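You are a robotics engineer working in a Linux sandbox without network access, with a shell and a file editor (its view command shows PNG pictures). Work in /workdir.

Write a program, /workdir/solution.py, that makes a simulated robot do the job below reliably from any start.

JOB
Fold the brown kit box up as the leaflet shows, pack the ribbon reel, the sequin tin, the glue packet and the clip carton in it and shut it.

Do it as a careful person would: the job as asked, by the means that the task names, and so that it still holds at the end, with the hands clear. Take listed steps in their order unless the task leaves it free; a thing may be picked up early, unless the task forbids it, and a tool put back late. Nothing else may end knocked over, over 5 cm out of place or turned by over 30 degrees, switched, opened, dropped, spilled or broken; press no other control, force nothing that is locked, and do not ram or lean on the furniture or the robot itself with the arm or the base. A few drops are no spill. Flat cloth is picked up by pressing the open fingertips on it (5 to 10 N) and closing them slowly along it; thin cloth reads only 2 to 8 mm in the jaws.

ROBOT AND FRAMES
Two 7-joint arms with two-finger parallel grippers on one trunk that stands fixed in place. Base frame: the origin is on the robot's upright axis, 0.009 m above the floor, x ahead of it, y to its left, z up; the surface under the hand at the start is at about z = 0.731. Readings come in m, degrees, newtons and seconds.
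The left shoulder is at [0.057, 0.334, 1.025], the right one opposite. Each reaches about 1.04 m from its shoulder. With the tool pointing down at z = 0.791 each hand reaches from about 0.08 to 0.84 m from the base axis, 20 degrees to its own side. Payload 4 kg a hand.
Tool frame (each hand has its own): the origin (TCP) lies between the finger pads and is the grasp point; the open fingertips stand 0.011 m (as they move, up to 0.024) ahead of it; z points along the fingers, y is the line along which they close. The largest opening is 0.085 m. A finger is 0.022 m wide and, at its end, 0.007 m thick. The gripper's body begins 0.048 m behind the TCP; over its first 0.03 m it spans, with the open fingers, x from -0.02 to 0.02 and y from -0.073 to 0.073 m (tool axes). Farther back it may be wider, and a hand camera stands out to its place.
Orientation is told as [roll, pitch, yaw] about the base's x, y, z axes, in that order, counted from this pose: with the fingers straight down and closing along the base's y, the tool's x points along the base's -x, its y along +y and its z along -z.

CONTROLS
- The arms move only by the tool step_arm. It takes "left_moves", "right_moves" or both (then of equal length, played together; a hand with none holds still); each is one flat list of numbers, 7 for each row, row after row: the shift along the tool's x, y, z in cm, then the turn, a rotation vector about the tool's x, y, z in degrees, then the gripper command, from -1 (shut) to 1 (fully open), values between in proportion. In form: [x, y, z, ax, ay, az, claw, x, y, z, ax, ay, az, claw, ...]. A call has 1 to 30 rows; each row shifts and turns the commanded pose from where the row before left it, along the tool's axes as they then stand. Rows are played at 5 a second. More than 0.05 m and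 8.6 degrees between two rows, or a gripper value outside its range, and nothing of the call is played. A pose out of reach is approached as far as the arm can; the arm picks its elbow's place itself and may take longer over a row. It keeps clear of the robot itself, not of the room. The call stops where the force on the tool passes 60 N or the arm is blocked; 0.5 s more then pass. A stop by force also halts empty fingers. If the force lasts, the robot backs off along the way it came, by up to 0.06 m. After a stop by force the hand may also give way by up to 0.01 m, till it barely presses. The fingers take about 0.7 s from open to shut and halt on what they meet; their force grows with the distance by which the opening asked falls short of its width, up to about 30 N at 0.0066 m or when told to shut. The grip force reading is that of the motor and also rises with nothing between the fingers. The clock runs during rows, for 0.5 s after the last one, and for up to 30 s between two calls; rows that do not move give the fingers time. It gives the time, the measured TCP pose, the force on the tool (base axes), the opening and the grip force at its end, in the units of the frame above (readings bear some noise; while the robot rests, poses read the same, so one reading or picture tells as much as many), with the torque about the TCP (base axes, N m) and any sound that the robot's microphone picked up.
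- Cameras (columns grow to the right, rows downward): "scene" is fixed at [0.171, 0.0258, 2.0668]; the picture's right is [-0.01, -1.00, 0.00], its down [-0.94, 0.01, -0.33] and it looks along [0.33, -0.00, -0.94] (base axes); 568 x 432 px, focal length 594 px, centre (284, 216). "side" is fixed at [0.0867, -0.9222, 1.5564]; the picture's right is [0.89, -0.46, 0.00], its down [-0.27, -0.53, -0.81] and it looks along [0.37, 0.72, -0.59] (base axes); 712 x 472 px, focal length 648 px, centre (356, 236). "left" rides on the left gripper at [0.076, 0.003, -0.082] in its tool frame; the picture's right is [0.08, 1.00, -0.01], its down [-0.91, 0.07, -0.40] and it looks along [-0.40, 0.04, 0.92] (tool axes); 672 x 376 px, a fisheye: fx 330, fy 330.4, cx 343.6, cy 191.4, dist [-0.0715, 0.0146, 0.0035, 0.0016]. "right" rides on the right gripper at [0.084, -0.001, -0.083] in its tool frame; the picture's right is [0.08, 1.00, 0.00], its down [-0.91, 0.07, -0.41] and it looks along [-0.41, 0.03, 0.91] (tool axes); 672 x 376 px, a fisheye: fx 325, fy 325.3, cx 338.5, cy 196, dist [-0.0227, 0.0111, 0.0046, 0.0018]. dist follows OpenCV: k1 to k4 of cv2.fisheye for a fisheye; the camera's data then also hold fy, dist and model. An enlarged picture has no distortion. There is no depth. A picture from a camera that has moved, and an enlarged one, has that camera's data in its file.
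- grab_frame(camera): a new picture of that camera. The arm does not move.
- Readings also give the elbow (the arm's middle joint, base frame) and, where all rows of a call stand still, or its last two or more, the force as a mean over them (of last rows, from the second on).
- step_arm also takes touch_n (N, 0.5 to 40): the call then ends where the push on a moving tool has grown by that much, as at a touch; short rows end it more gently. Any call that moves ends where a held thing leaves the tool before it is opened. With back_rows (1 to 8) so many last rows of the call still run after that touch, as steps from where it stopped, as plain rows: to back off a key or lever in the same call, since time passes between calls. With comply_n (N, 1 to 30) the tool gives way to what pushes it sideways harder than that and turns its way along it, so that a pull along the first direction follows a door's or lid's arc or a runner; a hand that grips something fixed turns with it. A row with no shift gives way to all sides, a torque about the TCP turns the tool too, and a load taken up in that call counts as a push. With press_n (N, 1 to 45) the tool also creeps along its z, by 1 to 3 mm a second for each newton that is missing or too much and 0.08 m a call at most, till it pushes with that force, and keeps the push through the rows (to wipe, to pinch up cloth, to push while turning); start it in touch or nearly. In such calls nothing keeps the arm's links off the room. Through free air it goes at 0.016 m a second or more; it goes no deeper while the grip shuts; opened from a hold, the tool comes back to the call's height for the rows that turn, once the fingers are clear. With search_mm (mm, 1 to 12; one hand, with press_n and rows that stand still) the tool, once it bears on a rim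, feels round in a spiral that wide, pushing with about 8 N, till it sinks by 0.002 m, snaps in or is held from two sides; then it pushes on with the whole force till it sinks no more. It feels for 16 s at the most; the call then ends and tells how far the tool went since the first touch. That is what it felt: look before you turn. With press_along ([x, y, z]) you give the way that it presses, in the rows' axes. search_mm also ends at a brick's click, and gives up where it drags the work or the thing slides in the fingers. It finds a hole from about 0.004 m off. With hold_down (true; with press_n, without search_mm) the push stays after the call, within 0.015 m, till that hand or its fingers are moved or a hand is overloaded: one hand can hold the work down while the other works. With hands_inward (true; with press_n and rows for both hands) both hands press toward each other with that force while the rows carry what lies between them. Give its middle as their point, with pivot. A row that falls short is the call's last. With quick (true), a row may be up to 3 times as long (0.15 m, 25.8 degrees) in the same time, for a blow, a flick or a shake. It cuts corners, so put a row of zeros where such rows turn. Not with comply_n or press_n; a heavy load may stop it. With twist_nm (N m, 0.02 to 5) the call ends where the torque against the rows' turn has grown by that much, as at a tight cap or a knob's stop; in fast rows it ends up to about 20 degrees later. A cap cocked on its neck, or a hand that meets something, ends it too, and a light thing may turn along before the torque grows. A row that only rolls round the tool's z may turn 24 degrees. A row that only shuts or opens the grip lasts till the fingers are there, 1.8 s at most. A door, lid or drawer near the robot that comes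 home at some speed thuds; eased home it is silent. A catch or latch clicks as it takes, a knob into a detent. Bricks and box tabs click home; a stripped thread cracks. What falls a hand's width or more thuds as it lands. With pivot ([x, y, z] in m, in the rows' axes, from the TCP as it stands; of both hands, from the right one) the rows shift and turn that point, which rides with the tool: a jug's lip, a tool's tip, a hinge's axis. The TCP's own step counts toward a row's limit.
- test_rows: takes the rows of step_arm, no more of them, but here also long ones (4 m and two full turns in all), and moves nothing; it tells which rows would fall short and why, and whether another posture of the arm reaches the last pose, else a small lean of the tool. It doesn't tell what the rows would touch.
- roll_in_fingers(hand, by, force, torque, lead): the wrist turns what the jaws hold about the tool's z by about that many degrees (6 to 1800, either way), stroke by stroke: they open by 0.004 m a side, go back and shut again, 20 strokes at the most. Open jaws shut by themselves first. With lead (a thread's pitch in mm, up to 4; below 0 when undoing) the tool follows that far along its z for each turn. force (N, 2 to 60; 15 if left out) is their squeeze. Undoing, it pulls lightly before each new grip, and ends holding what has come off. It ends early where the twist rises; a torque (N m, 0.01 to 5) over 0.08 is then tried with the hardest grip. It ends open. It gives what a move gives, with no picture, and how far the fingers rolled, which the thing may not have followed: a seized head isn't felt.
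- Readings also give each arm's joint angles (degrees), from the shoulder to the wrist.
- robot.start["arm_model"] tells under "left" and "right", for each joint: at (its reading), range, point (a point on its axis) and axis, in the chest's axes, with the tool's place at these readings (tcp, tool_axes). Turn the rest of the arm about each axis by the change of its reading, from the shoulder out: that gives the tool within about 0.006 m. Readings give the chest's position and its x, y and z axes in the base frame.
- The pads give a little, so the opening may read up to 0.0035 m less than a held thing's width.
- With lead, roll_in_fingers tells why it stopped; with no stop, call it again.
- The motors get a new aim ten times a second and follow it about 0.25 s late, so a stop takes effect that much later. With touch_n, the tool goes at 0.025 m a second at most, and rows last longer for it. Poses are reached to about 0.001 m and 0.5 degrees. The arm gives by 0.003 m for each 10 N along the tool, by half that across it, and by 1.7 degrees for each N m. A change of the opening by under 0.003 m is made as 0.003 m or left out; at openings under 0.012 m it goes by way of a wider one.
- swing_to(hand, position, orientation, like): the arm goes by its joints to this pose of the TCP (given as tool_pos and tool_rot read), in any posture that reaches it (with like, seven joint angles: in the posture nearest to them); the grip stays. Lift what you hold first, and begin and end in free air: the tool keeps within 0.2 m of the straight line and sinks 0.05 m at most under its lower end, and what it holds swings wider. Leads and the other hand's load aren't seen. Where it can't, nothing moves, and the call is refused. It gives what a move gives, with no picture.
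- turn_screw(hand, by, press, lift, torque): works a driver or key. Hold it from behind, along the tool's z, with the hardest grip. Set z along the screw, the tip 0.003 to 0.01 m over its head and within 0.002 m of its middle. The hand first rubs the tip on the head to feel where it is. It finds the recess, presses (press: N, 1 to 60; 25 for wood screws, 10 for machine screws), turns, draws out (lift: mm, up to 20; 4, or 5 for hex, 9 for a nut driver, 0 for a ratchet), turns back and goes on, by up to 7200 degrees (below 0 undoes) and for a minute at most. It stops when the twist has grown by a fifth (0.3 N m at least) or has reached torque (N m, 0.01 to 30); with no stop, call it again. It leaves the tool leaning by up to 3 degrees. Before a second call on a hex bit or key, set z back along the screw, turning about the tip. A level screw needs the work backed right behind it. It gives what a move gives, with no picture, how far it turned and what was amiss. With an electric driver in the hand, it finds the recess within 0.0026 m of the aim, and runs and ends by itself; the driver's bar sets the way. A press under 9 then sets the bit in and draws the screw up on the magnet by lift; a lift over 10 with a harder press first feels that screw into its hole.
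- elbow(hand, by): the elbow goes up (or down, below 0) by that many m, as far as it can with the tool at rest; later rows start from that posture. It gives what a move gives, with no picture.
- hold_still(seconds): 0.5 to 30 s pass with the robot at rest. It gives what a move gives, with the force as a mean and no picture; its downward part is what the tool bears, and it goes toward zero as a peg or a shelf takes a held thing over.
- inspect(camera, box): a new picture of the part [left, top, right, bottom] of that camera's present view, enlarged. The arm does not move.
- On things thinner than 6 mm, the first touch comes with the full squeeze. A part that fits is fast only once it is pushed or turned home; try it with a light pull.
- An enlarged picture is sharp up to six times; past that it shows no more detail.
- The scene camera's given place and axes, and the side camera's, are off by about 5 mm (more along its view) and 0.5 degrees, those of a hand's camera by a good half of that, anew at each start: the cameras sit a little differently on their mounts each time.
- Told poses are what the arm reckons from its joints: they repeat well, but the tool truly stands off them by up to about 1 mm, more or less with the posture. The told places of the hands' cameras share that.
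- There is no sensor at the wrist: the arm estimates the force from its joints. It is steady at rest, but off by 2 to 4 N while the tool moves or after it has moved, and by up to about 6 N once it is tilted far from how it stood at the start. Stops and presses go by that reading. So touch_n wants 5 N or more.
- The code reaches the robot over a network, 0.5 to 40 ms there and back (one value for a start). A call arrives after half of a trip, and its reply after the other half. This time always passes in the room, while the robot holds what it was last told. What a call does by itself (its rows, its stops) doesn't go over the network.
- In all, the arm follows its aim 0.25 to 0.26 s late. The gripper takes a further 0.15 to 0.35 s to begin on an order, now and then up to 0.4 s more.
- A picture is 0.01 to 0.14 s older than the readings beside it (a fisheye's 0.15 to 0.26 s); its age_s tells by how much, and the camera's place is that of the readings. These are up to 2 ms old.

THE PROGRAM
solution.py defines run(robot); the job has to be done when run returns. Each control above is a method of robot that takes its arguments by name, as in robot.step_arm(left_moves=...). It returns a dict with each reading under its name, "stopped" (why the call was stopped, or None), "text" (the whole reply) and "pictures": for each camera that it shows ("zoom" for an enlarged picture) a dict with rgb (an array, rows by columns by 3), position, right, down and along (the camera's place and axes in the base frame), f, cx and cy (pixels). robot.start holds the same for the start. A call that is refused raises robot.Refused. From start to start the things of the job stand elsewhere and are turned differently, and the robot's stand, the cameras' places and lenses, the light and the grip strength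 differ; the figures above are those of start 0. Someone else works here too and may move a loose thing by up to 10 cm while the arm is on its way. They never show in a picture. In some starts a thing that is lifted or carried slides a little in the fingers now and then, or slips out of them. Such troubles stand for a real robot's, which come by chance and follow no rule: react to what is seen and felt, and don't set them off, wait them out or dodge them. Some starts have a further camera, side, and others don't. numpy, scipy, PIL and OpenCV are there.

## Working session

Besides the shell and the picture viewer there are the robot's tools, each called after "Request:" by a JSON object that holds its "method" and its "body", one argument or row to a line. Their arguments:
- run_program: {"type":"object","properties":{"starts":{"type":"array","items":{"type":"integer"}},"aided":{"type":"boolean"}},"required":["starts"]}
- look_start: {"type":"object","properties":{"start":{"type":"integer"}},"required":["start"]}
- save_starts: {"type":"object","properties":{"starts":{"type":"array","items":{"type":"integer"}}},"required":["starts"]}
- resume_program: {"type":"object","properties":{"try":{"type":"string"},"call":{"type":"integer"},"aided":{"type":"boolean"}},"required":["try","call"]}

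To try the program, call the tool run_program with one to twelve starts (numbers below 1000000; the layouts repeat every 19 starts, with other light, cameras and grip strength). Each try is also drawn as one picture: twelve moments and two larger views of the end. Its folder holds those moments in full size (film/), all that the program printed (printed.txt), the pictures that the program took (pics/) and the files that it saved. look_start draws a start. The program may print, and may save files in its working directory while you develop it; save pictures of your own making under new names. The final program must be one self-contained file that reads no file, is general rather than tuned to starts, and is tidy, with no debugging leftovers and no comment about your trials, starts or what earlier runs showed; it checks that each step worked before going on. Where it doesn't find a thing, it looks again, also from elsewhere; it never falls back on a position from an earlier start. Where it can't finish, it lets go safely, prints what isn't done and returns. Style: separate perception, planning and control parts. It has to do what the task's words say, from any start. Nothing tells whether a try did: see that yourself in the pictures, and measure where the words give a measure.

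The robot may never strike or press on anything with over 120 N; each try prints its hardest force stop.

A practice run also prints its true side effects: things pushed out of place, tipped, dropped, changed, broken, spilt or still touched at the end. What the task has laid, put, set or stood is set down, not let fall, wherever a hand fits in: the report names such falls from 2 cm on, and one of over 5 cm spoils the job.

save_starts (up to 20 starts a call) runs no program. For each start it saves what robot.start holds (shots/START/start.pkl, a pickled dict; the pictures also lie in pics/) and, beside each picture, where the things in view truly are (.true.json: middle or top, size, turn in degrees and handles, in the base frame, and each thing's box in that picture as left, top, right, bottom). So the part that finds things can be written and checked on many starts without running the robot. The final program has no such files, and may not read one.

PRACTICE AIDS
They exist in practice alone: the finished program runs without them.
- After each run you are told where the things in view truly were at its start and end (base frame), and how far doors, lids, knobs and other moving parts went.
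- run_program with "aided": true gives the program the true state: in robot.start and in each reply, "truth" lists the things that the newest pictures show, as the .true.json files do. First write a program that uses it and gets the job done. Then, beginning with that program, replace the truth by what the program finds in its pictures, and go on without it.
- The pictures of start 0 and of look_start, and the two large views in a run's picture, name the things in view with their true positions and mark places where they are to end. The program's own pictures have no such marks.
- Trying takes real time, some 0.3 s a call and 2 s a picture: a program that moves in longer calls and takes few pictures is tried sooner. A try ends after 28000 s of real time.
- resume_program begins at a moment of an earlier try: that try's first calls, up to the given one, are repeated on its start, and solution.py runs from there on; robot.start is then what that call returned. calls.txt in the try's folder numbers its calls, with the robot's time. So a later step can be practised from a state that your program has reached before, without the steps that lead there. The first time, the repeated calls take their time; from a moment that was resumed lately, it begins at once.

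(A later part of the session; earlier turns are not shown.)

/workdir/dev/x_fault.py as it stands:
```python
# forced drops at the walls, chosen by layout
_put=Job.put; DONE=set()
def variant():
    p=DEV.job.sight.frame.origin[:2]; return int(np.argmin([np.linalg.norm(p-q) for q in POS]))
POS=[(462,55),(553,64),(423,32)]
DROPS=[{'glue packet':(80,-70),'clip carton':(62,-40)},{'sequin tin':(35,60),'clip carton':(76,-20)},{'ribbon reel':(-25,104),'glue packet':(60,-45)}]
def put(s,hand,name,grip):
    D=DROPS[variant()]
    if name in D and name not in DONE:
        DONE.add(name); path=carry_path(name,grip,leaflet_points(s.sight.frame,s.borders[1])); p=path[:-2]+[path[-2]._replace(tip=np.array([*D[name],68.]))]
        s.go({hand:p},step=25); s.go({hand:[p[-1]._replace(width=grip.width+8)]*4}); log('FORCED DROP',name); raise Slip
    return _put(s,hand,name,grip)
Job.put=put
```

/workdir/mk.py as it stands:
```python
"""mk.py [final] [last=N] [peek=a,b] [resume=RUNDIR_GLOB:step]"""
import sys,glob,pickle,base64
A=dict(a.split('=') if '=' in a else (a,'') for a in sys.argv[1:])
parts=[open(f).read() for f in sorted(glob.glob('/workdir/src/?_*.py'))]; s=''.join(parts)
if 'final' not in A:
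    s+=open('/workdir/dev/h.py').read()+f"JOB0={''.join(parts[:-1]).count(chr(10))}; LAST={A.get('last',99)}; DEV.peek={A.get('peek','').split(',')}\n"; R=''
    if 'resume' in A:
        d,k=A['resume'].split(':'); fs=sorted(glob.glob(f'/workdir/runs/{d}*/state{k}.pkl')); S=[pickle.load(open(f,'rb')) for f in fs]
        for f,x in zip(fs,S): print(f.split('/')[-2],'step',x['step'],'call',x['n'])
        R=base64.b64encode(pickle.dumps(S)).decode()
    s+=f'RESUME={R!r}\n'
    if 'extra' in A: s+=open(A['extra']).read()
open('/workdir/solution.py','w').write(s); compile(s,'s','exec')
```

```bash
cd /workdir && cat src/d_plan.py src/e_arms.py
```

```text
# ======================================================================== planning

# ------------------------------------------------------------------------ folding
# All paths are lists of waypoints in the box's frame.

ABOVE = 80.0
FINGERTIPS = np.array([(i * x, j * y, z) for x, y, z in ((10, 5, 0), (11, 7, -2), (7.5, 13, -7))
                       for i in (-1, 1) for j in (-1, 1)])

# One hand holds the box down while the other works and, from its lookout, checks the work.
Stance = namedtuple('Stance', 'holder hold lookout')
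SIDE_STANCE = Stance('right', at((0, -32, CARD + 3), tool(-270, 0, -20), 0, (0, 0, -36)), at((0, 110, 130), tool(270)))
EAR_STANCE = Stance('left', at((0, 10, CARD + 3), tool(270, 0, 20), 0, (0, 0, -26)), at((0, -170, 130), tool(-270)))
FRONT_STANCE = Stance('right', SIDE_STANCE.hold, at((-40, 220, 130), tool(180)))
WING_STANCE = Stance('left', at((0, -200, CARD), tool(270, 0, 22), 0, (0, 0, -27)), at((0, -285, 130), tool(-270)))
BACK_STANCE = Stance('left', at((0, 10, CARD), tool(270, 0, 20), 0, (0, 0, -20)), at((-40, -280, 220), tool(-180)))
LID_STANCE = Stance('left', at((0, 92, 48), tool(270, 0, 25), 0, (0, 0, -15)), at((-40, -280, 220), tool(-180)))


def landing(hold):
    """Down onto a hold, with its force coming on by degrees."""
    return [level(hold, hold.tip[2] + 9), level(hold, hold.tip[2]), hold._replace(push=hold.push / 2), hold]


def touching(point, normal, axes, force):
    """The shut fingertips against a face, at this point of it."""
    corners = FINGERTIPS @ axes.T
    depth = corners @ normal
    contact = np.average(corners, axis=0, weights=np.exp(depth.min() - depth))
    return at(point - contact - normal * (depth.min() - contact @ normal), axes, 0, -force * normal)


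class Flap:
    """A panel that lies flat and is folded up with the back of the shut fingers."""

    def __init__(self, name, hinge, length, yaw):
        self.name, self.hinge, self.length, self.axes = name, np.array(hinge), length, tool(yaw)
        self.inward = -np.array(PANELS[name].outward)

    def point(self, ahead, z, push_ahead=0, push_up=0):
        return at((*(self.hinge + ahead * self.inward), z), self.axes, 0, (*(push_ahead * self.inward), push_up))

    def approach(self):
        return [self.point(-self.length - 12, z) for z in (ABOVE, 10, 4)]

    def lift(self, first, force, top=80, bite=3):
        """Along the table into the panel's edge, then up along its arc: friction takes the edge along."""
        edge, radius = -self.length - 5, self.length - bite

        def on_edge(angle, inward):
            across = np.interp(angle, [0, 15], [60, 200]) / self.length
            return self.point(-radius * cos(angle) - 1.5 * sin(angle) - 5, 1.5 + radius * sin(angle) - 1.5 * cos(angle),
                              inward * cos(angle) + across * sin(angle), across * cos(angle) - inward * sin(angle))

        engage = [self.point(edge - 6, 0, 0, -4), self.point(edge, 0, 4, -6),
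                  self.point(edge + bite / 2, -1, 0.7 * first, -7), self.point(edge + bite, -1, first + 2, -7)]
        rise = [on_edge(angle, np.interp(angle, [0, 15], [first, force])) for angle in sweep(0, top, 8)]
        leave = [on_edge(top, 4), self.point(-self.length * cos(top) - 12, self.length + 6),
                 self.point(-self.length - 20, self.length + 6)]
        return engage, rise, leave

    def behind(self, angle):
        """The fingers against the outer face of the panel at this angle."""
        if angle <= 90:
            return self.point(-self.length * cos(angle) - 1.5 * sin(angle) - 13, max(self.length * sin(angle) - 14, 4))
        radius, flank = self.length - 10, np.interp(angle, [130, 150], [1, 0])
        return self.point(-radius * cos(angle) - 1.5 * sin(angle) - 5 - 8 * flank,
                          radius * sin(angle) - 1.5 * cos(angle) + 1.5 - 6 * flank,
                          150 / radius * sin(angle), 150 / radius * cos(angle))

    def overfold(self, top):
        there = [self.point(-self.length - 20, 12)] + [self.behind(a) for a in (*sweep(35, 90, 11), *sweep(100, top, 11))]
        return there, [self.behind(angle) for angle in (*sweep(top, 95, 16), 75, 50)]


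SIDES = [Flap('near side', (-81.5, 20), 47.3, 270), Flap('far side', (81.5, 20), 47.3, 270)]
WINGS = [Flap('near wing', (-76.5, -245), 39.8, -270), Flap('far wing', (76.5, -245), 39.8, -270)]
LID_FLAP = Flap('flap', (0, -296.7), 38.3, -180)
INNER_WALL = Flap('inner wall', (0, 137), 50, 180)

# How the creases may be found after the front wall or the lid has been worked.
FRONT = ('front wall', 'wall top', 'inner wall')
LOCKED_FRONT = dict.fromkeys([*FRONT, 'near side', 'far side', 'near front ear', 'far front ear'], 90)
SPRUNG_FRONTS = [dict(zip(FRONT, angles)) for angles in ((50, 38, 70), (50, 3, 55))]
LIDS = [{'back wall': wall, 'lid': lid} for wall, lid in ((90, 90), (80, 80), (70, 70), (58, 55), (54, 38), (54, 20))]


def ear_paths(name, top=160):
    """Round the crease of an ear that stands in line with its side, and back.

    Pushing low keeps the side upright; a slight rise takes the ear over the base's crease and slots.
    """
    hinge = np.array([*PANELS[name].hinge, 8])
    straight, inward = np.array([*PANELS[name].outward, 0]), np.array([-np.sign(hinge[0]), 0, 0])

    def behind(angle, gap=0):
        axes = tool(270 * straight[1], inward[0] * np.interp(angle, [50, 120], [0, 20]))
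        ahead = inward * cos(angle) - straight * sin(angle)
        depth = CARD / 2 + gap + (FINGERTIPS @ axes.T @ ahead).max()
        rise = np.interp(angle, [40, 80, 105, 140], [0, 4, 4, 0])
        return at(hinge + 40 * (straight * cos(angle) + inward * sin(angle)) - depth * ahead + rise * UP, axes)

    return [behind(0, 28)] + [behind(angle) for angle in sweep(0, top, 12)], [behind(angle) for angle in sweep(top, 60, 18)]


def front_wall_paths():
    """Under the lifted inner wall, on till the front wall stands, then onto the inner wall and down with it."""
    def under(wall, inner):
        slope, lean, depth = wall + inner, np.interp(wall, [25, 75], [20, 0]), np.interp(wall, [20, 80], [21, 11])
        edge = np.array([86.5 + 54 * cos(wall) + 49 * cos(slope) + 1.5 * sin(slope),
                         1.5 + 54 * sin(wall) + 49 * sin(slope) - 1.5 * cos(slope)])
        upward, back = np.array([sin(lean), cos(lean)]), np.array([cos(lean), -sin(lean)])
        flank = np.interp(slope + lean, [125, 150], [1, 0])
        below = depth * upward if slope + lean < 90 else depth * np.array([cos(slope), sin(slope)]) + 6 * flank * upward
        v, z = edge - below + (5 + 8 * flank) * back
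        return at((50, v, max(z, 4)), tool(180, 0, lean), 0, (0, -2.5, 0))

    def over(inner):
        return at((50, 92.5 - 38 * sin(inner) + 1.5 * cos(inner), 57 + 38 * cos(inner) + 1.5 * sin(inner)),
                  tool(180), 0, (0, -3.5 * cos(inner), -3.5))

    approach = [at((50, 212, 30), tool(180, 0, 20)), at((50, 206, 5), tool(180, 0, 20))]
    rise = [under(0, 20)] + [under(wall, np.interp(wall, [0, 12, 50], [36, 52, 54]))
                             for wall in (0, *sweep(0, 15, 4), *sweep(20, 84, 8))]
    roll = [on_inner_wall('left', slope) for slope in (*sweep(-15, -5, 1), *sweep(0, 33, 2))]
    return approach, rise + [over(inner) for inner in (55, 62, 70)], roll


def on_inner_wall(hand, slope, force=7, gap=0, wall=89):
    """The fingertips on the inner wall while it is rolled down over the ears, this far below level."""
    top, turned = np.interp(slope, [40, 90], [15, 60]), np.interp(slope, [-15, -5], [0, 1])
    place, axes = {'left': ((50, 174), tool(180 + 90 * turned, 0, 26 * turned)),
                   'right': ((-22, 177), tool(-270, 0, -30))}[hand]
    point = folded('inner wall', (*place, -gap), dict(zip(FRONT, (wall, top, 180 + slope - wall - top))))
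    return touching(point, np.array([0, -sin(slope), cos(slope)]), axes, force)


def sprung_wall_paths(wall, slope):
    """Onto an inner wall that has sprung back from being rolled, on till it draws the front wall upright, and down."""
    slope = min(slope, -5)
    rise = [on_inner_wall('left', slope, 4, wall=wall) for wall, slope in np.linspace((wall, slope), (89, 10), 24)]
    return ([on_inner_wall('left', slope, 0, 10, wall)], [way._replace(push=way.push + [0, -3.5, 0]) for way in rise],
            [on_inner_wall('left', slope) for slope in sweep(10, 33, 2)])


def on_wall(force, v=88.7, lean=20):
    """The fingertips across the top of the front wall, which comes inward as it is rolled."""
    return at((-22, v, 51 + lean / 8), tool(270, 0, lean), 0, (0, 0, -force))


# ------------------------------------------------------------------------ the lid

AJAR = 71


def holding_flap(wall, flap, width=0, out=19):
    """The fingers along the lid's flap while it lifts the back wall to this angle."""
    angles = {'back wall': wall, 'lid': min(0.7 * wall, 9), 'flap': flap + np.interp(wall, [0, 48], [8, 0])}
    return at(folded('flap', (0, -296.7 - out, CARD / 2), angles), tool(-180, 0, sum(angles.values()) - 90), width)


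def behind_lid(wall, lid, nearer=0, lean=42):
    """The fingertips on the lid's outer face; they draw nearer to its crease as it comes over."""
    radius = np.interp(lid, [10, 60], [147, 110]) - nearer
    point = folded('lid', (0, -134.5 - radius, 0), {'back wall': wall, 'lid': lid})
    return touching(point, -np.array([0, sin(wall + lid), cos(wall + lid)]), tool(-180, 0, -lean), 1)


def astride_lid(lid, width=78, gap=0, tilt=13, force=1):
    """One finger on the lid and one behind the back wall, by this gap."""
    slope = 90 - lid
    lean = slope + tilt
    v = -88 - gap + 78 * cos(lean)
    front = np.array([0, v, 49.5 + 1.5 / cos(slope) + (v + 86.5) * sin(slope) / cos(slope)])
    return at(front - width / 2 * np.array([0, cos(lean), sin(lean)]), tool(-180, 0, -lean), width,
              (0, force * sin(slope), -force * cos(slope)))


def before_flap(flap, force=0, gap=0, lean=10):
    """The fingers just over the front wall, against the edge of the flap that hangs before them at this angle."""
    edge = folded('flap', (0, -335, 0), {'back wall': 90, 'lid': AJAR, 'flap': flap})
    return at(edge + [0, 10 + gap, lean / 5 - 12], tool(270, 0, lean), 0, (0, -force, 0))


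# ------------------------------------------------------------------------ packing

THING_HEIGHT = 19.0
SPOTS = {'ribbon reel': (-32, 22), 'sequin tin': (32, 22), 'glue packet': (-29, -43), 'clip carton': (31, -43)}
RAISED = 215.0
OVER_BOX = at((-10, -10, 140), tool(180))
ASIDE = {'left': at((0, 250, RAISED), tool(180)), 'right': at((-40, -280, RAISED), tool(-180))}


def leaflet_points(frame, foot):
    """Points on the leaflet, which leans back from its foot."""
    if not foot:
        return np.zeros((0, 3))
    along, up = (grid.reshape(-1, 1) for grid in np.meshgrid(sweep(-1, 1, 0.1), sweep(0, 260, 15)))
    return frame.local(foot.point + along * foot.half_length * np.cross(UP, foot.inward) + up * (UP - 0.6 * foot.inward))


def obstacles(frame, angles, things, leaflet):
    """Points on the box, on loose things and on the leaflet."""
    points = [folded(name, outline, angles) for name, (outline, _) in RIMS.items()] + [leaflet_points(frame, leaflet)]
    for thing in things:
        outline = rim(mirrored([(0.3, -0.5), (0.5, -0.3), (0.5, 0.3), (0.3, 0.5)]) * np.array([thing.length, thing.width]))[0]
        points.append(frame.local(Frame(*thing.middle, thing.yaw).world(outline)))
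    return np.concatenate(points)


def grasp(thing, shape, hand, frame, points):
    """The open hand around a thing, turned and opened so that it keeps clear of these points; and what it spans."""
    u, v, z = frame.local(thing.middle)
    z = max(z - 8 if shape == 'askew' else 0, 7 if max(abs(u), abs(v)) < 80 else 4)
    if shape == 'disc':
        spans = dict.fromkeys(sweep(0, 345, 15), thing.width)
    else:
        spans = {thing.yaw - frame.yaw + yaw: thing.length if yaw % 180 else thing.width
                 for yaw in range(0, 360, 90 if shape == 'askew' else 180)}

    def around(yaw, spare, rise=0):
        return at((u, v, z + rise), tool(yaw), min(spans[yaw] + spare, OPEN))

    def room(yaw, spare):
        return min(clearance(around(yaw, spare, rise), points).min() for rise in (0, 36, 76))

    for spare in (16, 9):
        best = max(spans, key=lambda yaw: min(room(yaw, spare), 12) - abs(wrap(yaw - 150 * SIDE[hand])) / 40)
        if room(best, spare) > 0:
            break
    return around(best, spare), spans[best]


def viewing(grip):
    """Above a grip, drawn back so that the hand's camera looks nearly straight down on it."""
    return level(grip._replace(tip=grip.tip - 30 * grip.axes[:, 0]), 90)


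def tipping(grip, yaw, place):
    """A grip taken over a place and leant about its thing's length, which lies at this yaw, so that it topples."""
    axis = np.array([cos(yaw), sin(yaw), 0])
    return at((*place[:2], 50), turn(axis, np.copysign(35, np.cross(axis, UP) @ place)) @ grip.axes, grip.width)


def carry_path(name, grip, points):
    """From a grip to over the thing's spot: round the far side of the raised lid, as low as these points allow."""
    u, v, _ = grip.tip
    axes, low, high = tool(180 if KINDS[name].shape == 'disc' else 270), 32, 68

    def room(z):
        return np.min([clearance(at((152, v, z), axes, grip.width), points) for v in sweep(-375, -160, 20)], initial=4)

    if v < -90:
        lane = max(sweep(low, 192, 10), key=room)
        corners = [(152, -375, lane), (152, -230, lane), (152, -160, max(lane, high)), (112, -85, max(lane, high))]
        path = [level(grip, low), at((u, min(v, -375), low), grip.axes, grip.width)]
    else:
        corners = []
        share = min(1, 150 / max(abs(u), abs(v), 1))
        path = [level(grip, low)] + [at((share * u, share * v, z), grip.axes, grip.width) for z in (low, high)]
    return path + [at(corner, axes, grip.width) for corner in corners + [(*SPOTS[name], z) for z in (high, 53)]]


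# ------------------------------------------------------------------------ where to work

# The room that a stage needs, in the box's frame: each hand's outermost poses, the points that must lie on the table,
# those that must stay short of the leaflet, and the patches (middle, half sizes) where no loose thing may be.
Room = namedtuple('Room', 'poses near far patches')
LID_PATCHES = [(0, -110, 82, 25), (0, -220, 117, 70), (0, -315, 68, 20)]
TRAY_ROOM = Room(
    {'left': [at((u, v, ABOVE), tool(270)) for u, v in ((-145, 20), (145, 20), (-125, 130), (125, 130))]
     + front_wall_paths()[0],
     'right': [at((u, -120, ABOVE), tool(-270)) for u in (-125, 125)] + [SIDE_STANCE.hold, on_inner_wall('right', 35)]},
    [(-152, 20), (-85, -135), (-80, 190)], [(180, 20), (155, 130), (155, -130), (130, -272)],
    [(0, 0, 137, 142), (0, 20, 156, 15), (0, 165, 78, 25), (25, 205, 38, 23)] + LID_PATCHES)
LID_ROOM = Room(
    {'left': [WING_STANCE.hold, LID_STANCE.hold, at((30, 20, 100), tool(180))],
     'right': [way for flap in (*WINGS, LID_FLAP) for way in flap.approach()]
     + [at((u, v, 68), tool(270)) for u, v in ((152, -160), (112, -85))]
     + [holding_flap(55, 72), holding_flap(0, 60), at((0, -350, 50), behind_lid(0, 0).axes)]},
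    [(-140, -245), (-90, 90), (-15, -365)], [(170, -245), (175, -160), (175, -375), (100, 90)],
    [(0, 0, 85, 90), (0, -245, 148, 15), (0, -352, 15, 20)] + LID_PATCHES)


def plane(points):
    return np.asarray(points, float)[..., :2] @ [1, 1j]


def work_place(room, frame, borders, things):
    """The place on the table, near the box's present one, that gives it this room best."""
    x, y, yaw = (np.append(grid, now)[:, None] for grid, now in zip(
        np.meshgrid(sweep(360, 640, 8), sweep(-140, 280, 8), sweep(-24, 21, 3)), [*frame.origin[:2], frame.yaw]))

    def lack(margin):
        return np.sum(np.minimum(margin, 0) ** 2, axis=1)

    def crowding(origin, spin):
        cost = 0
        for border, points in zip(borders, (room.near, room.far)):
            if border:
                places = (origin + spin * plane(points) - plane(border.point)) / plane(border.inward)
                margin = np.maximum(places.real, np.abs(places.imag) - border.half_length - 50)
                cost += lack(margin) + 0.05 * lack(margin - 20)
        for thing in things:
            place, patches = (plane(thing.middle) - origin) / spin, np.array(room.patches)
            gaps = np.abs(np.stack([place.real, place.imag], axis=-1) - patches[:, :2]) - patches[:, 2:]
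            gap = np.linalg.norm(np.maximum(gaps, 0), axis=-1) + np.minimum(gaps.max(axis=-1), 0)
            margin = gap.min(axis=1, keepdims=True) - 34
            cost += lack(margin) + 0.05 * lack(margin - 20)
        return cost

    origin, spin = x + 1j * y, np.exp(1j * np.radians(yaw))
    cost = crowding(origin, spin) + 0.05 * crowding((origin + origin[-1]) / 2, np.sqrt(spin * spin[-1]))
    for hand in HANDS:
        wrists = np.array([wrist(way) for way in room.poses[hand]])
        reach = np.hypot(np.abs(origin + spin * plane(wrists) - plane(SHOULDER[hand])),
                         frame.origin[2] + wrists[:, 2] - SHOULDER[hand][2])
        margin = np.minimum(reach - WRIST_REACH[0], WRIST_REACH[1] - reach)
        cost += 2 * lack(margin) + 0.05 * lack(margin - 30)
    shift = np.abs(origin - origin[-1] + (spin - spin[-1]) * plane([(0, 150), (0, -300)])).mean(axis=1)
    best = np.argmin(cost + 0.3 * shift + 15 * (shift > 0) + 10 * lack(24 - np.abs(yaw)))
    return Frame(x[best, 0], y[best, 0], frame.origin[2], yaw[best, 0])


def surveying(frame):
    """Poses, in the base frame, from which both hands see the blank from three sides."""
    x, y, z = frame.world([0, -60, 0])
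    return [{hand: at((np.clip(x, 400, 520), y + 140 * SIDE[hand], z + height), tool(yaw * SIDE[hand])) for hand in HANDS}
            for yaw, height in ((20, 210), (135, 150), (270, 180))]


def dragging(frame, goal, edge):
    """Where the two hands press on the box to slide it: far apart, over the table and with their wrists bent.

    The hand that has the longer way presses harder, or its fingers would slip on the card.
    """
    def worth(way):
        support = (frame.world(way.tip) - edge.point) @ edge.inward if edge else np.inf
        return 10 * min(support - 35, 0) - way.tip[0] - way.tip[1]

    choice = [at((u, v, CARD + 3), tool(-270, 10, -10)) for u in (0, 25) for v in sweep(-210, -110, 10)]
    holds = {'left': at((0, 30, CARD + 2.5), tool(270, 6, 10)), 'right': max(choice, key=worth)}
    ways = {hand: np.linalg.norm(goal.world(hold.tip) - frame.world(hold.tip)) for hand, hold in holds.items()}
    return {hand: hold._replace(push=-UP * (4 + 12 * ways[hand] / max(*ways.values(), 1))) for hand, hold in holds.items()}


def drag_path(hold, first, last):
    """A hold's path in the base frame while the box slides from one place to another."""
    start, end = ([*frame.origin, frame.yaw] for frame in (first, last))
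    count = int(max(np.linalg.norm(last.origin - first.origin) / 8, abs(last.yaw - first.yaw) / 2)) + 2
    shift = last.world(hold.tip) - first.world(hold.tip)
    push = hold.push - 0.5 * hold.push[2] * shift / max(np.linalg.norm(shift), 10)
    return [Frame(*values).world_way(hold)._replace(push=push) for values in np.linspace(start, end, count)]


# ======================================================================== control

# ------------------------------------------------------------------------ the arms

JOINT_STIFFNESS = np.array([860, 680, 1820, 3760, 410, 450, 450])


def jacobian(model, joint_angles):
    """How the TCP shifts (m) and the tool turns for a radian of each joint."""
    points, axes = np.array([*model['point'], model['tcp']]), np.array(model['axis'])
    for joint, change in enumerate(np.subtract(joint_angles, model['at'])):
        swing = turn(axes[joint], change).T
        points[joint + 1:] = points[joint] + (points[joint + 1:] - points[joint]) @ swing
        axes[joint + 1:] = axes[joint + 1:] @ swing
    return np.hstack([np.cross(axes, points[-1] - points[:-1]), axes]).T


def compliance(model, joint_angles):
    """How far the tool of an arm in this posture gives way to a force, in mm/N."""
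    levers = jacobian(model, joint_angles)[:3]
    return 1000 * (levers / JOINT_STIFFNESS) @ levers.T + 0.17 * np.eye(3)


def encode(hand, way):
    """A waypoint as numbers that can be blended: TCP, lean, turn within the wrist's range, and opening."""
    lean = Rotation.align_vectors([way.axes[:, 2]], [-UP])[0]
    x, y, _ = lean.inv().apply(-way.axes[:, 0])
    middle = 155 * SIDE[hand]
    yaw = middle + wrap(np.degrees(np.arctan2(y, x)) - middle)
    return np.array([*(way.tip - way.axes[:, 2] * tip_length(way.width)), *lean.as_rotvec(degrees=True)[:2], yaw, way.width])


def attitude(pose):
    return Rotation.from_rotvec([*pose[3:5], 0], degrees=True) * Rotation.from_matrix(tool(pose[5]))


class Arms:
    """Moves both hands through absolute waypoints."""

    def __init__(self, robot):
        self.robot = robot
        self.reading = robot.start
        self.model = robot.start['arm_model']
        self.aim = {hand: encode(hand, self.now(hand)) for hand in HANDS}
        self.sag = {hand: np.zeros(3) for hand in HANDS}
        self.heard = ''

    def now(self, hand):
        return hand_state(self.reading, hand)

    def aimed_width(self, hand):
        return self.aim[hand][6]

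    def grip_force(self, hand):
        return self.reading[hand + '_grip_force']

    def wait(self, seconds):
        self.reading = self.robot.hold_still(seconds=seconds)
        self.heard += str(self.reading.get('heard', ''))

    def trim(self, hand):
        """Make up for how far a hand that hangs free stands off its aim."""
        self.sag[hand] = np.clip(0.75 * (encode(hand, self.now(hand)) - self.aim[hand])[:3], -3, 3)

    def unwind(self):
        """Roll both hands by half a turn toward the middle of their last joint's range."""
        self.reading = self.robot.step_arm(**{
            hand + '_moves': [0, 0, 0, 0, 0, -12.0 * SIDE[hand] * float(np.sign(self.reading[hand + '_joint angles'][6])), 1] * 15
            for hand in HANDS})
        self.aim = {hand: encode(hand, self.now(hand)) for hand in HANDS}

    def spread(self, hand):
        """Swing an elbow that has drifted inward out to its own side, by the third joint, if there is room."""
        joints = np.array(self.reading[hand + '_joint angles'])
        if joints[2] < -15:
            return
        for third in sweep(joints[2], -45, 2):
            idle = np.linalg.svd(jacobian(self.model[hand], joints))[2][-1]
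            joints += idle * (third - joints[2]) / idle[2]
        with suppress(self.robot.Refused):
            self.reading = self.robot.swing_to(hand=hand, position=self.reading[hand + '_tool_pos'],
                                               orientation=self.reading[hand + '_tool_rot'], like=joints.tolist())
            self.aim[hand][:6] = encode(hand, self.now(hand))[:6]

    def move(self, paths, step=45, carrier=None, **options):
        """Play a path for one hand or both; tell whether a touch that was asked for ended it."""
        poses = {}
        for hand, ways in paths.items():
            give = compliance(self.model[hand], self.reading[hand + '_joint angles'])
            poses[hand] = [encode(hand, way._replace(tip=way.tip + give @ way.push - self.sag[hand])) for way in ways]
        for _ in range(12):
            poses = {hand: self._in_rows(hand, goals, step) for hand, goals in poses.items() if goals}
            if not poses:
                return False
            count = min(30, max(map(len, poses.values())))
            played = self._play({hand: (rows + rows[-1:] * count)[:count] for hand, rows in poses.items()}, options)
            stopped = self.reading['stopped'] or ''
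            lost = 'left the tool' in stopped
            if carrier and (lost or self.grip_force(carrier) < 2):
                raise Slip
            if stopped and not lost:
                if 'touch_n' in options:
                    return True
                raise Trouble(stopped)
            poses = {hand: rows[played:] for hand, rows in poses.items()}
        raise Trouble('a path could not be followed')

    def _in_rows(self, hand, goals, step):
        poses = [self.aim[hand]]
        for goal in goals:
            change = goal - poses[-1]
            count = int(max(np.linalg.norm(change[:3]) / step, (np.hypot(*change[3:5]) + abs(change[5])) / 8.5)) + 1
            poses += [np.append(pose[:6], goal[6]) for pose in np.linspace(poses[-1], goal, count + 1)[1:]]
        return poses[1:]

    def _play(self, poses, options):
        """One call of the robot; keeps the aims in step with its commanded poses and gives the count of rows played."""
        moves = {}
        for hand, rows in poses.items():
            moves[hand + '_moves'] = np.concatenate([
                [*attitude(last).inv().apply(pose[:3] - last[:3]) / 10,
                 *(attitude(last).inv() * attitude(pose)).as_rotvec(degrees=True), 2 * pose[6] / OPEN - 1]
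                for last, pose in zip([self.aim[hand]] + rows, rows)]).tolist()
        self.reading = self.robot.step_arm(**moves, **options)
        self.heard += str(self.reading.get('heard', ''))
        short = dict(re.findall(r'(left|right) hand out of reach[^\n]*?row (\d+)', self.reading['text']))
        ends = [*short.values(), *re.findall(r'in row (\d+)', self.reading['stopped'] or ''), *map(len, poses.values())]
        played = max(min(map(int, ends)), 1)
        self.aim.update({hand: rows[played - 1].copy() for hand, rows in poses.items()})
        shortfall = 0
        for hand in HANDS if self.reading['stopped'] else short:
            reached = encode(hand, self.now(hand))
            shortfall = max(shortfall, np.linalg.norm((reached - self.aim[hand])[:6]))
            self.aim[hand][:6] = reached[:6]
        if short and shortfall > 25:
            raise Trouble('a pose was out of reach')
        return played
```

```bash
cd /workdir && cat dev/h.py dev/s.sh; ls runs | tail -30
```

```text
# ---- dev harness
import pickle,sys,time,base64,traceback,copy
LOG=open('log.txt','w')
def log(*a): print(*a,file=LOG,flush=True)
def f1(v): return ','.join('%.1f'%x for x in np.ravel(v))
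def f0(v): return ','.join('%.0f'%x for x in np.ravel(v))
TN={'front wall':'A','wall top':'B','inner wall':'C','back wall':'K','lid':'L','lid flap':'F','left side':'S+','right side':'S-','left front ear':'FE+','right front ear':'FE-','left back ear':'BE+','right back ear':'BE-','left lid wing':'W+','right lid wing':'W-'}
MN={k.replace('left','far').replace('right','near').replace('lid ',''):v for k,v in TN.items()}
class DEV: n=0; job=None; T={}; peek=(); views=[]; last={}; t=0
PIV={'front wall':(0,86.5),'back wall':(0,-86.5),'right side':(-81.5,0),'left side':(81.5,0)}
def tframe(T):
    A=[];B=[]; pv=dict(PIV); flat=lambda n: n in T and abs(T[n]['now'])<4
    if flat('back wall'):
        pv['lid']=(0,-134.5)
        if flat('lid'): pv['lid flap']=(0,-296.7); pv['right lid wing']=(-76.5,-216.5); pv['left lid wing']=(76.5,-216.5)
    if flat('front wall'): pv['wall top']=(0,135)
    for k,m in pv.items():
        if k in T: A.append(m);B.append(T[k]['pivot'][:2])
    if len(A)<2: return None
    A=np.array(A)@[1,1j];B=np.array(B)*1000@[1,1j]
    r=((B-B.mean())*np.conj(A-A.mean())).sum(); r/=abs(r); o=B.mean()-r*A.mean()
    return np.array([o.real,o.imag,np.degrees(np.angle(r))])
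def caller():
    fr=sys._getframe(2)
    while fr.f_code.co_name in('move','_play','wait','go','picture','<listcomp>','<dictcomp>','call','wrapped','travel','play','close_up') and fr.f_back: fr=fr.f_back
    return f'{fr.f_code.co_name}:{fr.f_lineno-JOB0}'
def note_truth(r):
    T={t['name'].replace('brown kit box ',''):t for t in r.get('truth') or []}; DEV.T.update(T); o=''
    for k,s in TN.items():
        if k in T and abs(T[k]['now']-DEV.last.get(k,0))>0.9: DEV.last[k]=T[k]['now']; o+=f" {s}={T[k]['now']:.0f}"
    t=tframe(T)
    if t is not None and DEV.job:
        F=DEV.job.sight.frame; d=np.r_[F.local([*t[:2],0])[:2],t[2]-F.yaw]
        if np.abs((t-DEV.last.get('box',t))*[1,1,2]).max()>1.5: o+=f' box {f1(d)}'; DEV.last['box']=t
        DEV.last.setdefault('box',t)
    if T.get('brown kit box',{}).get('tilt'): o+=f" tilt {T['brown kit box']['tilt']}"
    return o
class Spy:
    def __init__(s,r): s.r=r; s.start=r.start; s.Refused=r.Refused
    def __getattr__(s,name):
        def call(**kw):
            if DEV.n>900: raise SystemExit('call budget')
            r=getattr(s.r,name)(**kw); DEV.n+=1; who=caller(); o=f'#{DEV.n} {who}'; F=DEV.job.sight.frame
            if name in('step_arm','hold_still'):
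                DEV.t=r['time']
                if name=='step_arm': DEV.T={}
                for h in HANDS:
                    w=F.local_way(hand_state(r,h)); old=F.local_way(DEV.job.arms.now(h))
                    if np.linalg.norm(w.tip-old.tip)>1.5 or abs(w.width-old.width)>1 or np.linalg.norm(w.push-old.push)>5:
                        o+=f" |{h[0]} {f1(w.tip) if w.tip[2]<70 else f0(w.tip)}"
                        if np.linalg.norm(w.push)>4.5: o+=f" f={f0(w.push)}"
                        if w.width>1: o+=f" w={w.width:.1f} g={r[h+'_grip_force']:.0f}"
                if r['stopped']: o+=' STOP '+r['stopped'][8:66]
                if r.get('heard'): o+=f" SOUND {r['heard']}"
                o+=''.join(' SHORT '+l[:5]+l[l.find(':'):] for l in r['text'].split('\n') if 'out of reach' in l)
                if who.split(':')[0] in DEV.peek and 'truth' in s.start:
                    o+=' T:'+note_truth(s.r.grab_frame(camera='side' if 'side' in DEV.cams else 'left')); DEV.n+=1
                if '|' in o or 'S' in o or 'T:' in o: log(o)
            else:
                t=note_truth(r)
                if t: log(o,kw.get('camera',''),'T:'+t)
            return r
        return call
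def patch():
    fit,find=Sight.fit,Inventory.find
    def wrapped(s,views,creases=(),**kw):
        before=copy.deepcopy(s); t0=time.process_time(); q=fit(s,views,creases,**kw); t=tframe(DEV.T); est=np.r_[s.frame.origin[:2],s.frame.yaw]
        tv={v:DEV.T[k]['now'] for k,v in TN.items() if k in DEV.T}
        log(f'  #{DEV.n} fit {q:.2f} {f1(est)}','' if t is None else 'err '+f1(est-t),*(f"{MN[c]}={s.angles[c]:.0f}"+(f"({s.angles[c]-tv[MN[c]]:+.0f})" if MN[c] in tv and abs(s.angles[c]-tv[MN[c]])>1 else '') for c in creases))
        if kw.get('mounts'): log('  z',f1(s.frame.origin[2]),DEV.T.get('brown kit box',{}).get('foot_top_z'))
        keep('fit',before,views,(creases,kw)); return q
    def wrapped2(s,view,name,*a,**k):
        th=find(s,view,name,*a,**k); t=DEV.T.get(name); o=f'  #{DEV.n} {view.camera} {name}: '+('none' if not th else f1([*th.middle[:2],th.yaw,th.length,th.width]))
        if th and t: o+=' err '+f1([*(th.middle[:2]-np.array(t['centre'][:2])*1000),0 if KINDS[name].shape=='disc' else wrap(th.yaw-t['yaw'],180),th.length-t['size'][0]*1000,th.width-t['size'][1]*1000])
        if k.get('shape') and t: o+=f" ASKEW z={a[0][2]-DEV.job.sight.frame.origin[2]:.0f} true {f0(DEV.job.sight.frame.local(np.array(t['centre'])*1000))} tilt {t['tilt']}"
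        log(o); keep('find',DEV.job.sight,[view],(name,)+a+(k,)); return th
    pl=Arms._play
    def play(a,*k):
        n=pl(a,*k); pickle.dump((DEV.n,{h:(p[:3]/1000,attitude(p).as_matrix()) for h,p in a.aim.items()},{k:v for k,v in a.reading.items() if k not in('pictures','truth')}),HIST); HIST.flush(); return n
    Sight.fit,Inventory.find,Arms._play=wrapped,wrapped2,play
def sight_state(s): return copy.deepcopy(dict(vars(s),frame=[*s.frame.origin,s.frame.yaw]))
def keep(kind,s,views,args):
    pickle.dump((kind,DEV.n,sight_state(s),[(v.camera,v.lens,[tuple(h) for h in v.hands]) for v in views],args,DEV.T),VIEWS); VIEWS.flush()
VIEWS=open('views.pkl','wb'); HIST=open('moves.pkl','wb')
def pack_state(o):
    if isinstance(o,(Way,Thing,Border)): return ('@',type(o).__name__,tuple(o))
    if isinstance(o,Frame): return ('@','Frame',(*o.origin,o.yaw))
    if isinstance(o,dict): return {k:pack_state(v) for k,v in o.items()}
    if isinstance(o,tuple): return tuple(map(pack_state,o))
    return o
def unpack_state(o):
    if isinstance(o,tuple) and o and isinstance(o[0],str) and o[0]=='@': return globals()[o[1]](*o[2])
    if isinstance(o,dict): return {k:unpack_state(v) for k,v in o.items()}
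    if isinstance(o,tuple): return tuple(map(unpack_state,o))
    return o
plain_run=run
def run(robot):
    patch(); robot=Spy(robot); init=Job.__init__; names=list(STEPS); first=0; st=None; DEV.cams=list(robot.start['pictures'])
    if RESUME and robot.start.get('time',0)>0:
        st=min(pickle.loads(base64.b64decode(RESUME)),key=lambda s: np.linalg.norm(np.subtract(s['pos'],robot.start['left_tool_pos']))); first=st['step']; DEV.n=st['n']; DEV.cams=st['cams']
    def new_init(job,robot):
        robot.start.setdefault('arm_model',None); init(job,robot); DEV.job=job
        if st:
            for o,k in((job,'job'),(job.sight,'sight'),(job.arms,'arms')): vars(o).update(unpack_state(st[k]))
            job.inventory.things=job.things
    Job.__init__=new_init
    def stepper(i,f):
        def step(job):
            if i>first:
                job.arms.wait(0.5)
                pickle.dump(dict(step=i,n=DEV.n,cams=DEV.cams,pos=job.arms.reading['left_tool_pos'],**{k:pack_state({a:b for a,b in vars(o).items() if a not in('robot','arms','sight','reading','inventory')}) for o,k in((job,'job'),(job.sight,'sight'),(job.arms,'arms'))}),open(f'state{i}.pkl','wb'))
            log(f'== {i} {names[i]} call {DEV.n} t={DEV.t:.0f}')
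            try: f(job)
            except Exception as e: log('FAILED',repr(e),'' if isinstance(e,Trouble) else traceback.format_exc()[-900:]); raise
        return step
    for i,k in enumerate(names):
        STEPS[k]=stepper(i,STEPS[k])
        if not first<=i<=LAST: del STEPS[k]
    plain_run(robot); log(f'== end t={DEV.t:.0f}')
#!/bin/bash
# s.sh RUN [regex] [from-regex]: compact log view
for d in /workdir/runs/$1*; do echo "-- $(basename $d)"; awk "/${3:-.}/{f=1} f" $d/log.txt | grep -E "${2:-==|T:|FAILED|STOP|SOUND|SHORT}" | cut -c1-${W:-150}; done
056_start91
056_start92
056_start93
056_start94
057_start10
057_start13
057_start5
057_start8
058_start5
059_start190
059_start191
059_start192
059_start193
059_start194
059_start195
059_start196
059_start197
059_start198
059_start199
059_start200
059_start201
060_start191
060_start197
061_start191
062_start191
063_start191
064_start197
064_start2
064_start57
064_start79
```

```bash
cd /workdir && python3 mk.py resume=057:6 last=6 extra=dev/x_fault.py
```

```text
057_start10 step 6 call 292
057_start13 step 6 call 264
057_start8 step 6 call 307
```

```bash
cd /workdir && W=170 dev/s.sh 057_start8 "scene|FORCED|FAILED|==" "== 6" | head -30;  W=170 dev/s.sh 057_start10 "scene|FORCED|FAILED|==" "== 6" | head -30
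```

```text
-- 057_start8
== 6 pack the things call 239 t=427
  #242 scene ribbon reel: 507.0,293.0,-90.0,51.4,47.4 err 3.0,-4.0,0.0,4.4,0.4
  #242 scene sequin tin: 573.4,330.0,-54.5,51.9,45.6 err 3.4,-5.0,0.0,3.9,-2.4
  #242 scene glue packet: 465.5,-405.5,71.6,48.8,39.3 err -1.5,1.5,-1.4,0.8,0.3
  #242 scene clip carton: 680.3,-383.5,35.5,57.4,39.1 err -0.7,3.5,-1.5,3.4,4.1
FORCED DROP sequin tin
  #279 scene sequin tin: none
  #279 scene glue packet: 465.5,-405.5,71.6,48.8,39.3 err -1.5,1.5,-1.4,0.8,0.3
  #279 scene clip carton: 680.4,-383.4,35.5,56.7,38.6 err -0.6,3.6,-1.5,2.7,3.6
FAILED Trouble('the sequin tin was not found') 
== 6 pack the things call 291 t=496
  #293 scene sequin tin: none
  #293 scene glue packet: 465.6,-405.2,71.6,48.2,39.3 err -1.4,1.8,-1.4,0.2,0.3
  #293 scene clip carton: 680.5,-383.3,35.5,56.5,38.6 err -0.5,3.7,-1.5,2.5,3.6
  #295 scene sequin tin: none
  #295 scene glue packet: 465.3,-405.1,71.6,48.2,38.7 err -1.7,1.9,-1.4,0.2,-0.3
  #295 scene clip carton: 680.4,-383.5,36.9,57.0,38.6 err -0.6,3.5,-0.1,3.0,3.6
FAILED Trouble('the sequin tin was not found') 
== 6 pack the things call 307 t=517
  #309 scene sequin tin: none
  #309 scene glue packet: 465.3,-405.1,71.6,48.2,38.7 err -1.7,1.9,-1.4,0.2,-0.3
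  #309 scene clip carton: 680.4,-383.5,36.9,57.0,38.6 err -0.6,3.5,-0.1,3.0,3.6
  #311 scene sequin tin: none
  #311 scene glue packet: 465.5,-405.5,71.6,48.8,39.3 err -1.5,1.5,-1.4,0.8,0.3
  #311 scene clip carton: 680.5,-383.6,36.9,57.0,39.0 err -0.5,3.4,-0.1,3.0,4.0
FAILED Trouble('the sequin tin was not found') 
== end t=537
-- 057_start10
== 6 pack the things call 246 t=448
  #249 scene ribbon reel: 374.0,297.0,-90.0,55.4,53.4 err -2.0,-5.0,0.0,1.4,-0.6
  #249 scene sequin tin: 471.0,292.0,45.0,56.6,48.1 err -3.0,-5.0,0.0,5.6,-2.9
  #249 scene glue packet: 434.6,-357.9,-56.3,59.6,44.7 err -3.4,2.1,-0.3,7.6,3.7
  #249 scene clip carton: 513.6,-379.8,54.5,60.2,48.4 err -4.4,4.2,-0.5,0.2,9.4
FORCED DROP ribbon reel
  #264 scene ribbon reel: none
  #264 scene sequin tin: 470.5,292.5,45.0,56.6,49.5 err -3.5,-4.5,0.0,5.6,-1.5
  #264 scene glue packet: 434.6,-357.9,-56.3,59.6,44.7 err -3.4,2.1,-0.3,7.6,3.7
  #264 scene clip carton: 513.6,-380.1,56.3,60.8,48.5 err -4.4,3.9,1.3,0.8,9.5
FAILED Trouble('the ribbon reel was not found') 
== 6 pack the things call 276 t=492
  #278 scene ribbon reel: none
  #278 scene sequin tin: 471.0,292.0,45.0,56.6,48.1 err -3.0,-5.0,0.0,5.6,-2.9
  #278 scene glue packet: 435.0,-358.0,-56.3,59.1,44.1 err -3.0,2.0,-0.3,7.1,3.1
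  #278 scene clip carton: 513.6,-380.1,56.3,59.6,47.4 err -4.4,3.9,1.3,-0.4,8.4
  #280 scene ribbon reel: none
  #280 scene sequin tin: 471.0,292.0,45.0,56.6,48.1 err -3.0,-5.0,0.0,5.6,-2.9
  #280 scene glue packet: 435.0,-358.0,-56.3,59.1,44.1 err -3.0,2.0,-0.3,7.1,3.1
  #280 scene clip carton: 513.6,-380.1,56.3,59.6,47.4 err -4.4,3.9,1.3,-0.4,8.4
FAILED Trouble('the ribbon reel was not found') 
== 6 pack the things call 292 t=512
  #294 scene ribbon reel: none
  #294 scene sequin tin: 471.0,293.0,-90.0,51.4,51.4 err -3.0,-4.0,0.0,0.4,0.4
  #294 scene glue packet: 435.0,-358.0,-56.3,59.1,44.1 err -3.0,2.0,-0.3,7.1,3.1
  #294 scene clip carton: 513.6,-380.1,56.3,59.6,47.4 err -4.4,3.9,1.3,-0.4,8.4
  #296 scene ribbon reel: none
  #296 scene sequin tin: 471.0,292.0,45.0,56.6,48.1 err -3.0,-5.0,0.0,5.6,-2.9
  #296 scene glue packet: 435.0,-358.0,-56.3,59.1,44.1 err -3.0,2.0,-0.3,7.1,3.1
```

Request:
{"method": "resume_program", "body": {
  "try": "057_start13",
  "call": 264,
  "aided": true
}}

```text
start 13: the program ran to its end; ended at 1057 s after 412 calls; force stops 0; side effects: kit dots broken; kit clips was dropped, not set down; clip carton was let fall 6 cm into its place; picture: runs/065_start13/film.png
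truly, at the start (base frame, m): brown kit box middle [0.373, -0.049, 0.748], turned 175.0 degrees; ribbon reel middle [0.38, 0.196, 0.756], turned -91.0 degrees; brown kit box inside top [0.373, -0.05, 0.749], turned 175.0 degrees; sequin tin middle [0.483, 0.193, 0.756], turned -134.0 degrees; glue packet middle [0.317, -0.467, 0.756], turned -84.0 degrees; clip carton middle [0.434, -0.461, 0.755], turned -71.0 degrees; brown kit box front wall middle [0.382, 0.062, 0.748], turned to -0.0 degrees (shut 90.0, open 0.0); brown kit box wall top middle [0.384, 0.089, 0.748], turned to -0.0 degrees (shut 90.0, open 0.0); brown kit box inner wall middle [0.386, 0.116, 0.748], turned to 0.0 degrees (shut 90.0, open 0.0); brown kit box right front ear middle [0.277, 0.072, 0.748], turned to -0.0 degrees (shut 90.0, open 0.0); brown kit box left front ear middle [0.487, 0.055, 0.748], turned to -0.0 degrees (shut 90.0, open 0.0); brown kit box right side middle [0.267, -0.04, 0.748], turned to 0.0 degrees (shut 90.0, open 0.0); brown kit box left side middle [0.478, -0.057, 0.748], turned to 0.0 degrees (shut 90.0, open 0.0); brown kit box left lid wing middle [0.45, -0.275, 0.748], turned to 0.0 degrees (shut 90.0, open 0.0); brown kit box lid flap middle [0.347, -0.365, 0.748], turned to 0.0 degrees (shut 90.0, open 0.0); brown kit box back wall middle [0.364, -0.159, 0.748], turned to -0.0 degrees (shut 90.0, open 0.0)
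truly, at the end (base frame, m): brown kit box middle [0.457, 0.052, 0.748], turned 166.0 degrees; ribbon reel middle [0.431, 0.078, 0.759], turned -60.0 degrees; brown kit box inside top [0.456, 0.05, 0.749], turned 166.0 degrees; sequin tin middle [0.49, 0.062, 0.759], turned -58.0 degrees; glue packet middle [0.269, -0.256, 0.756], turned 156.0 degrees; clip carton middle [0.502, -0.004, 0.758], turned 77.0 degrees; brown kit box lid flap middle [0.393, -0.215, 0.868], turned to 55.3 degrees (shut 90.0, open 0.0); brown kit box right lid wing middle [0.339, -0.12, 0.828], turned to 97.2 degrees (shut 90.0, open 0.0); tumbler middle [0.5, 0.422, 0.792], turned -113.0 degrees; brown kit box lid middle [0.41, -0.143, 0.811], turned to -2.3 degrees (shut 90.0, open 0.0); brown kit box wall top middle [0.476, 0.133, 0.796], turned to 90.5 degrees (shut 90.0, open 0.0); brown kit box front wall middle [0.477, 0.136, 0.772], turned to 89.4 degrees (shut 90.0, open 0.0); brown kit box inner wall middle [0.476, 0.129, 0.772], turned to 88.6 degrees (shut 90.0, open 0.0); brown kit box left front ear middle [0.527, 0.121, 0.772], turned to 89.6 degrees (shut 90.0, open 0.0); brown kit box left lid wing middle [0.484, -0.154, 0.828], turned to 98.1 degrees (shut 90.0, open 0.0); brown kit box right front ear middle [0.425, 0.145, 0.772], turned to 89.6 degrees (shut 90.0, open 0.0)
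truly, parts that move: brown kit box front wall turns from 90 (shut) to 0 (open) degrees: -0 at the start, -0.1 to 92.5 on the way, 89.4 at the end; brown kit box wall top turns from 90 (shut) to 0 (open) degrees: -0 at the start, -0.1 to 91.6 on the way, 90.5 at the end; brown kit box inner wall turns from 90 (shut) to 0 (open) degrees: 0 at the start, 0 to 120 on the way, 88.6 at the end; brown kit box right front ear turns from 90 (shut) to 0 (open) degrees: -0 at the start, -9.6 to 153.9 on the way, 89.6 at the end; brown kit box left front ear turns from 90 (shut) to 0 (open) degrees: -0 at the start, -9.2 to 154.8 on the way, 89.6 at the end; brown kit box right side turns from 90 (shut) to 0 (open) degrees: 0 at the start, 0 to 139 on the way, 89.4 at the end; brown kit box left side turns from 90 (shut) to 0 (open) degrees: 0 at the start, 0 to 138.9 on the way, 90.4 at the end; brown kit box left lid wing turns from 90 (shut) to 0 (open) degrees: 0 at the start, 0 to 165.5 on the way, 98.1 at the end
The glue packet slipped out of the fingers.
Could not pack the things: a path could not be followed.
Could not lift the hands clear: a path could not be followed.
The clip carton slipped out of the fingers.
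Could not pack the things: not seen in the box: glue packet.
Could not pack the things: a pose was out of reach.
Not done: pack the things.
```

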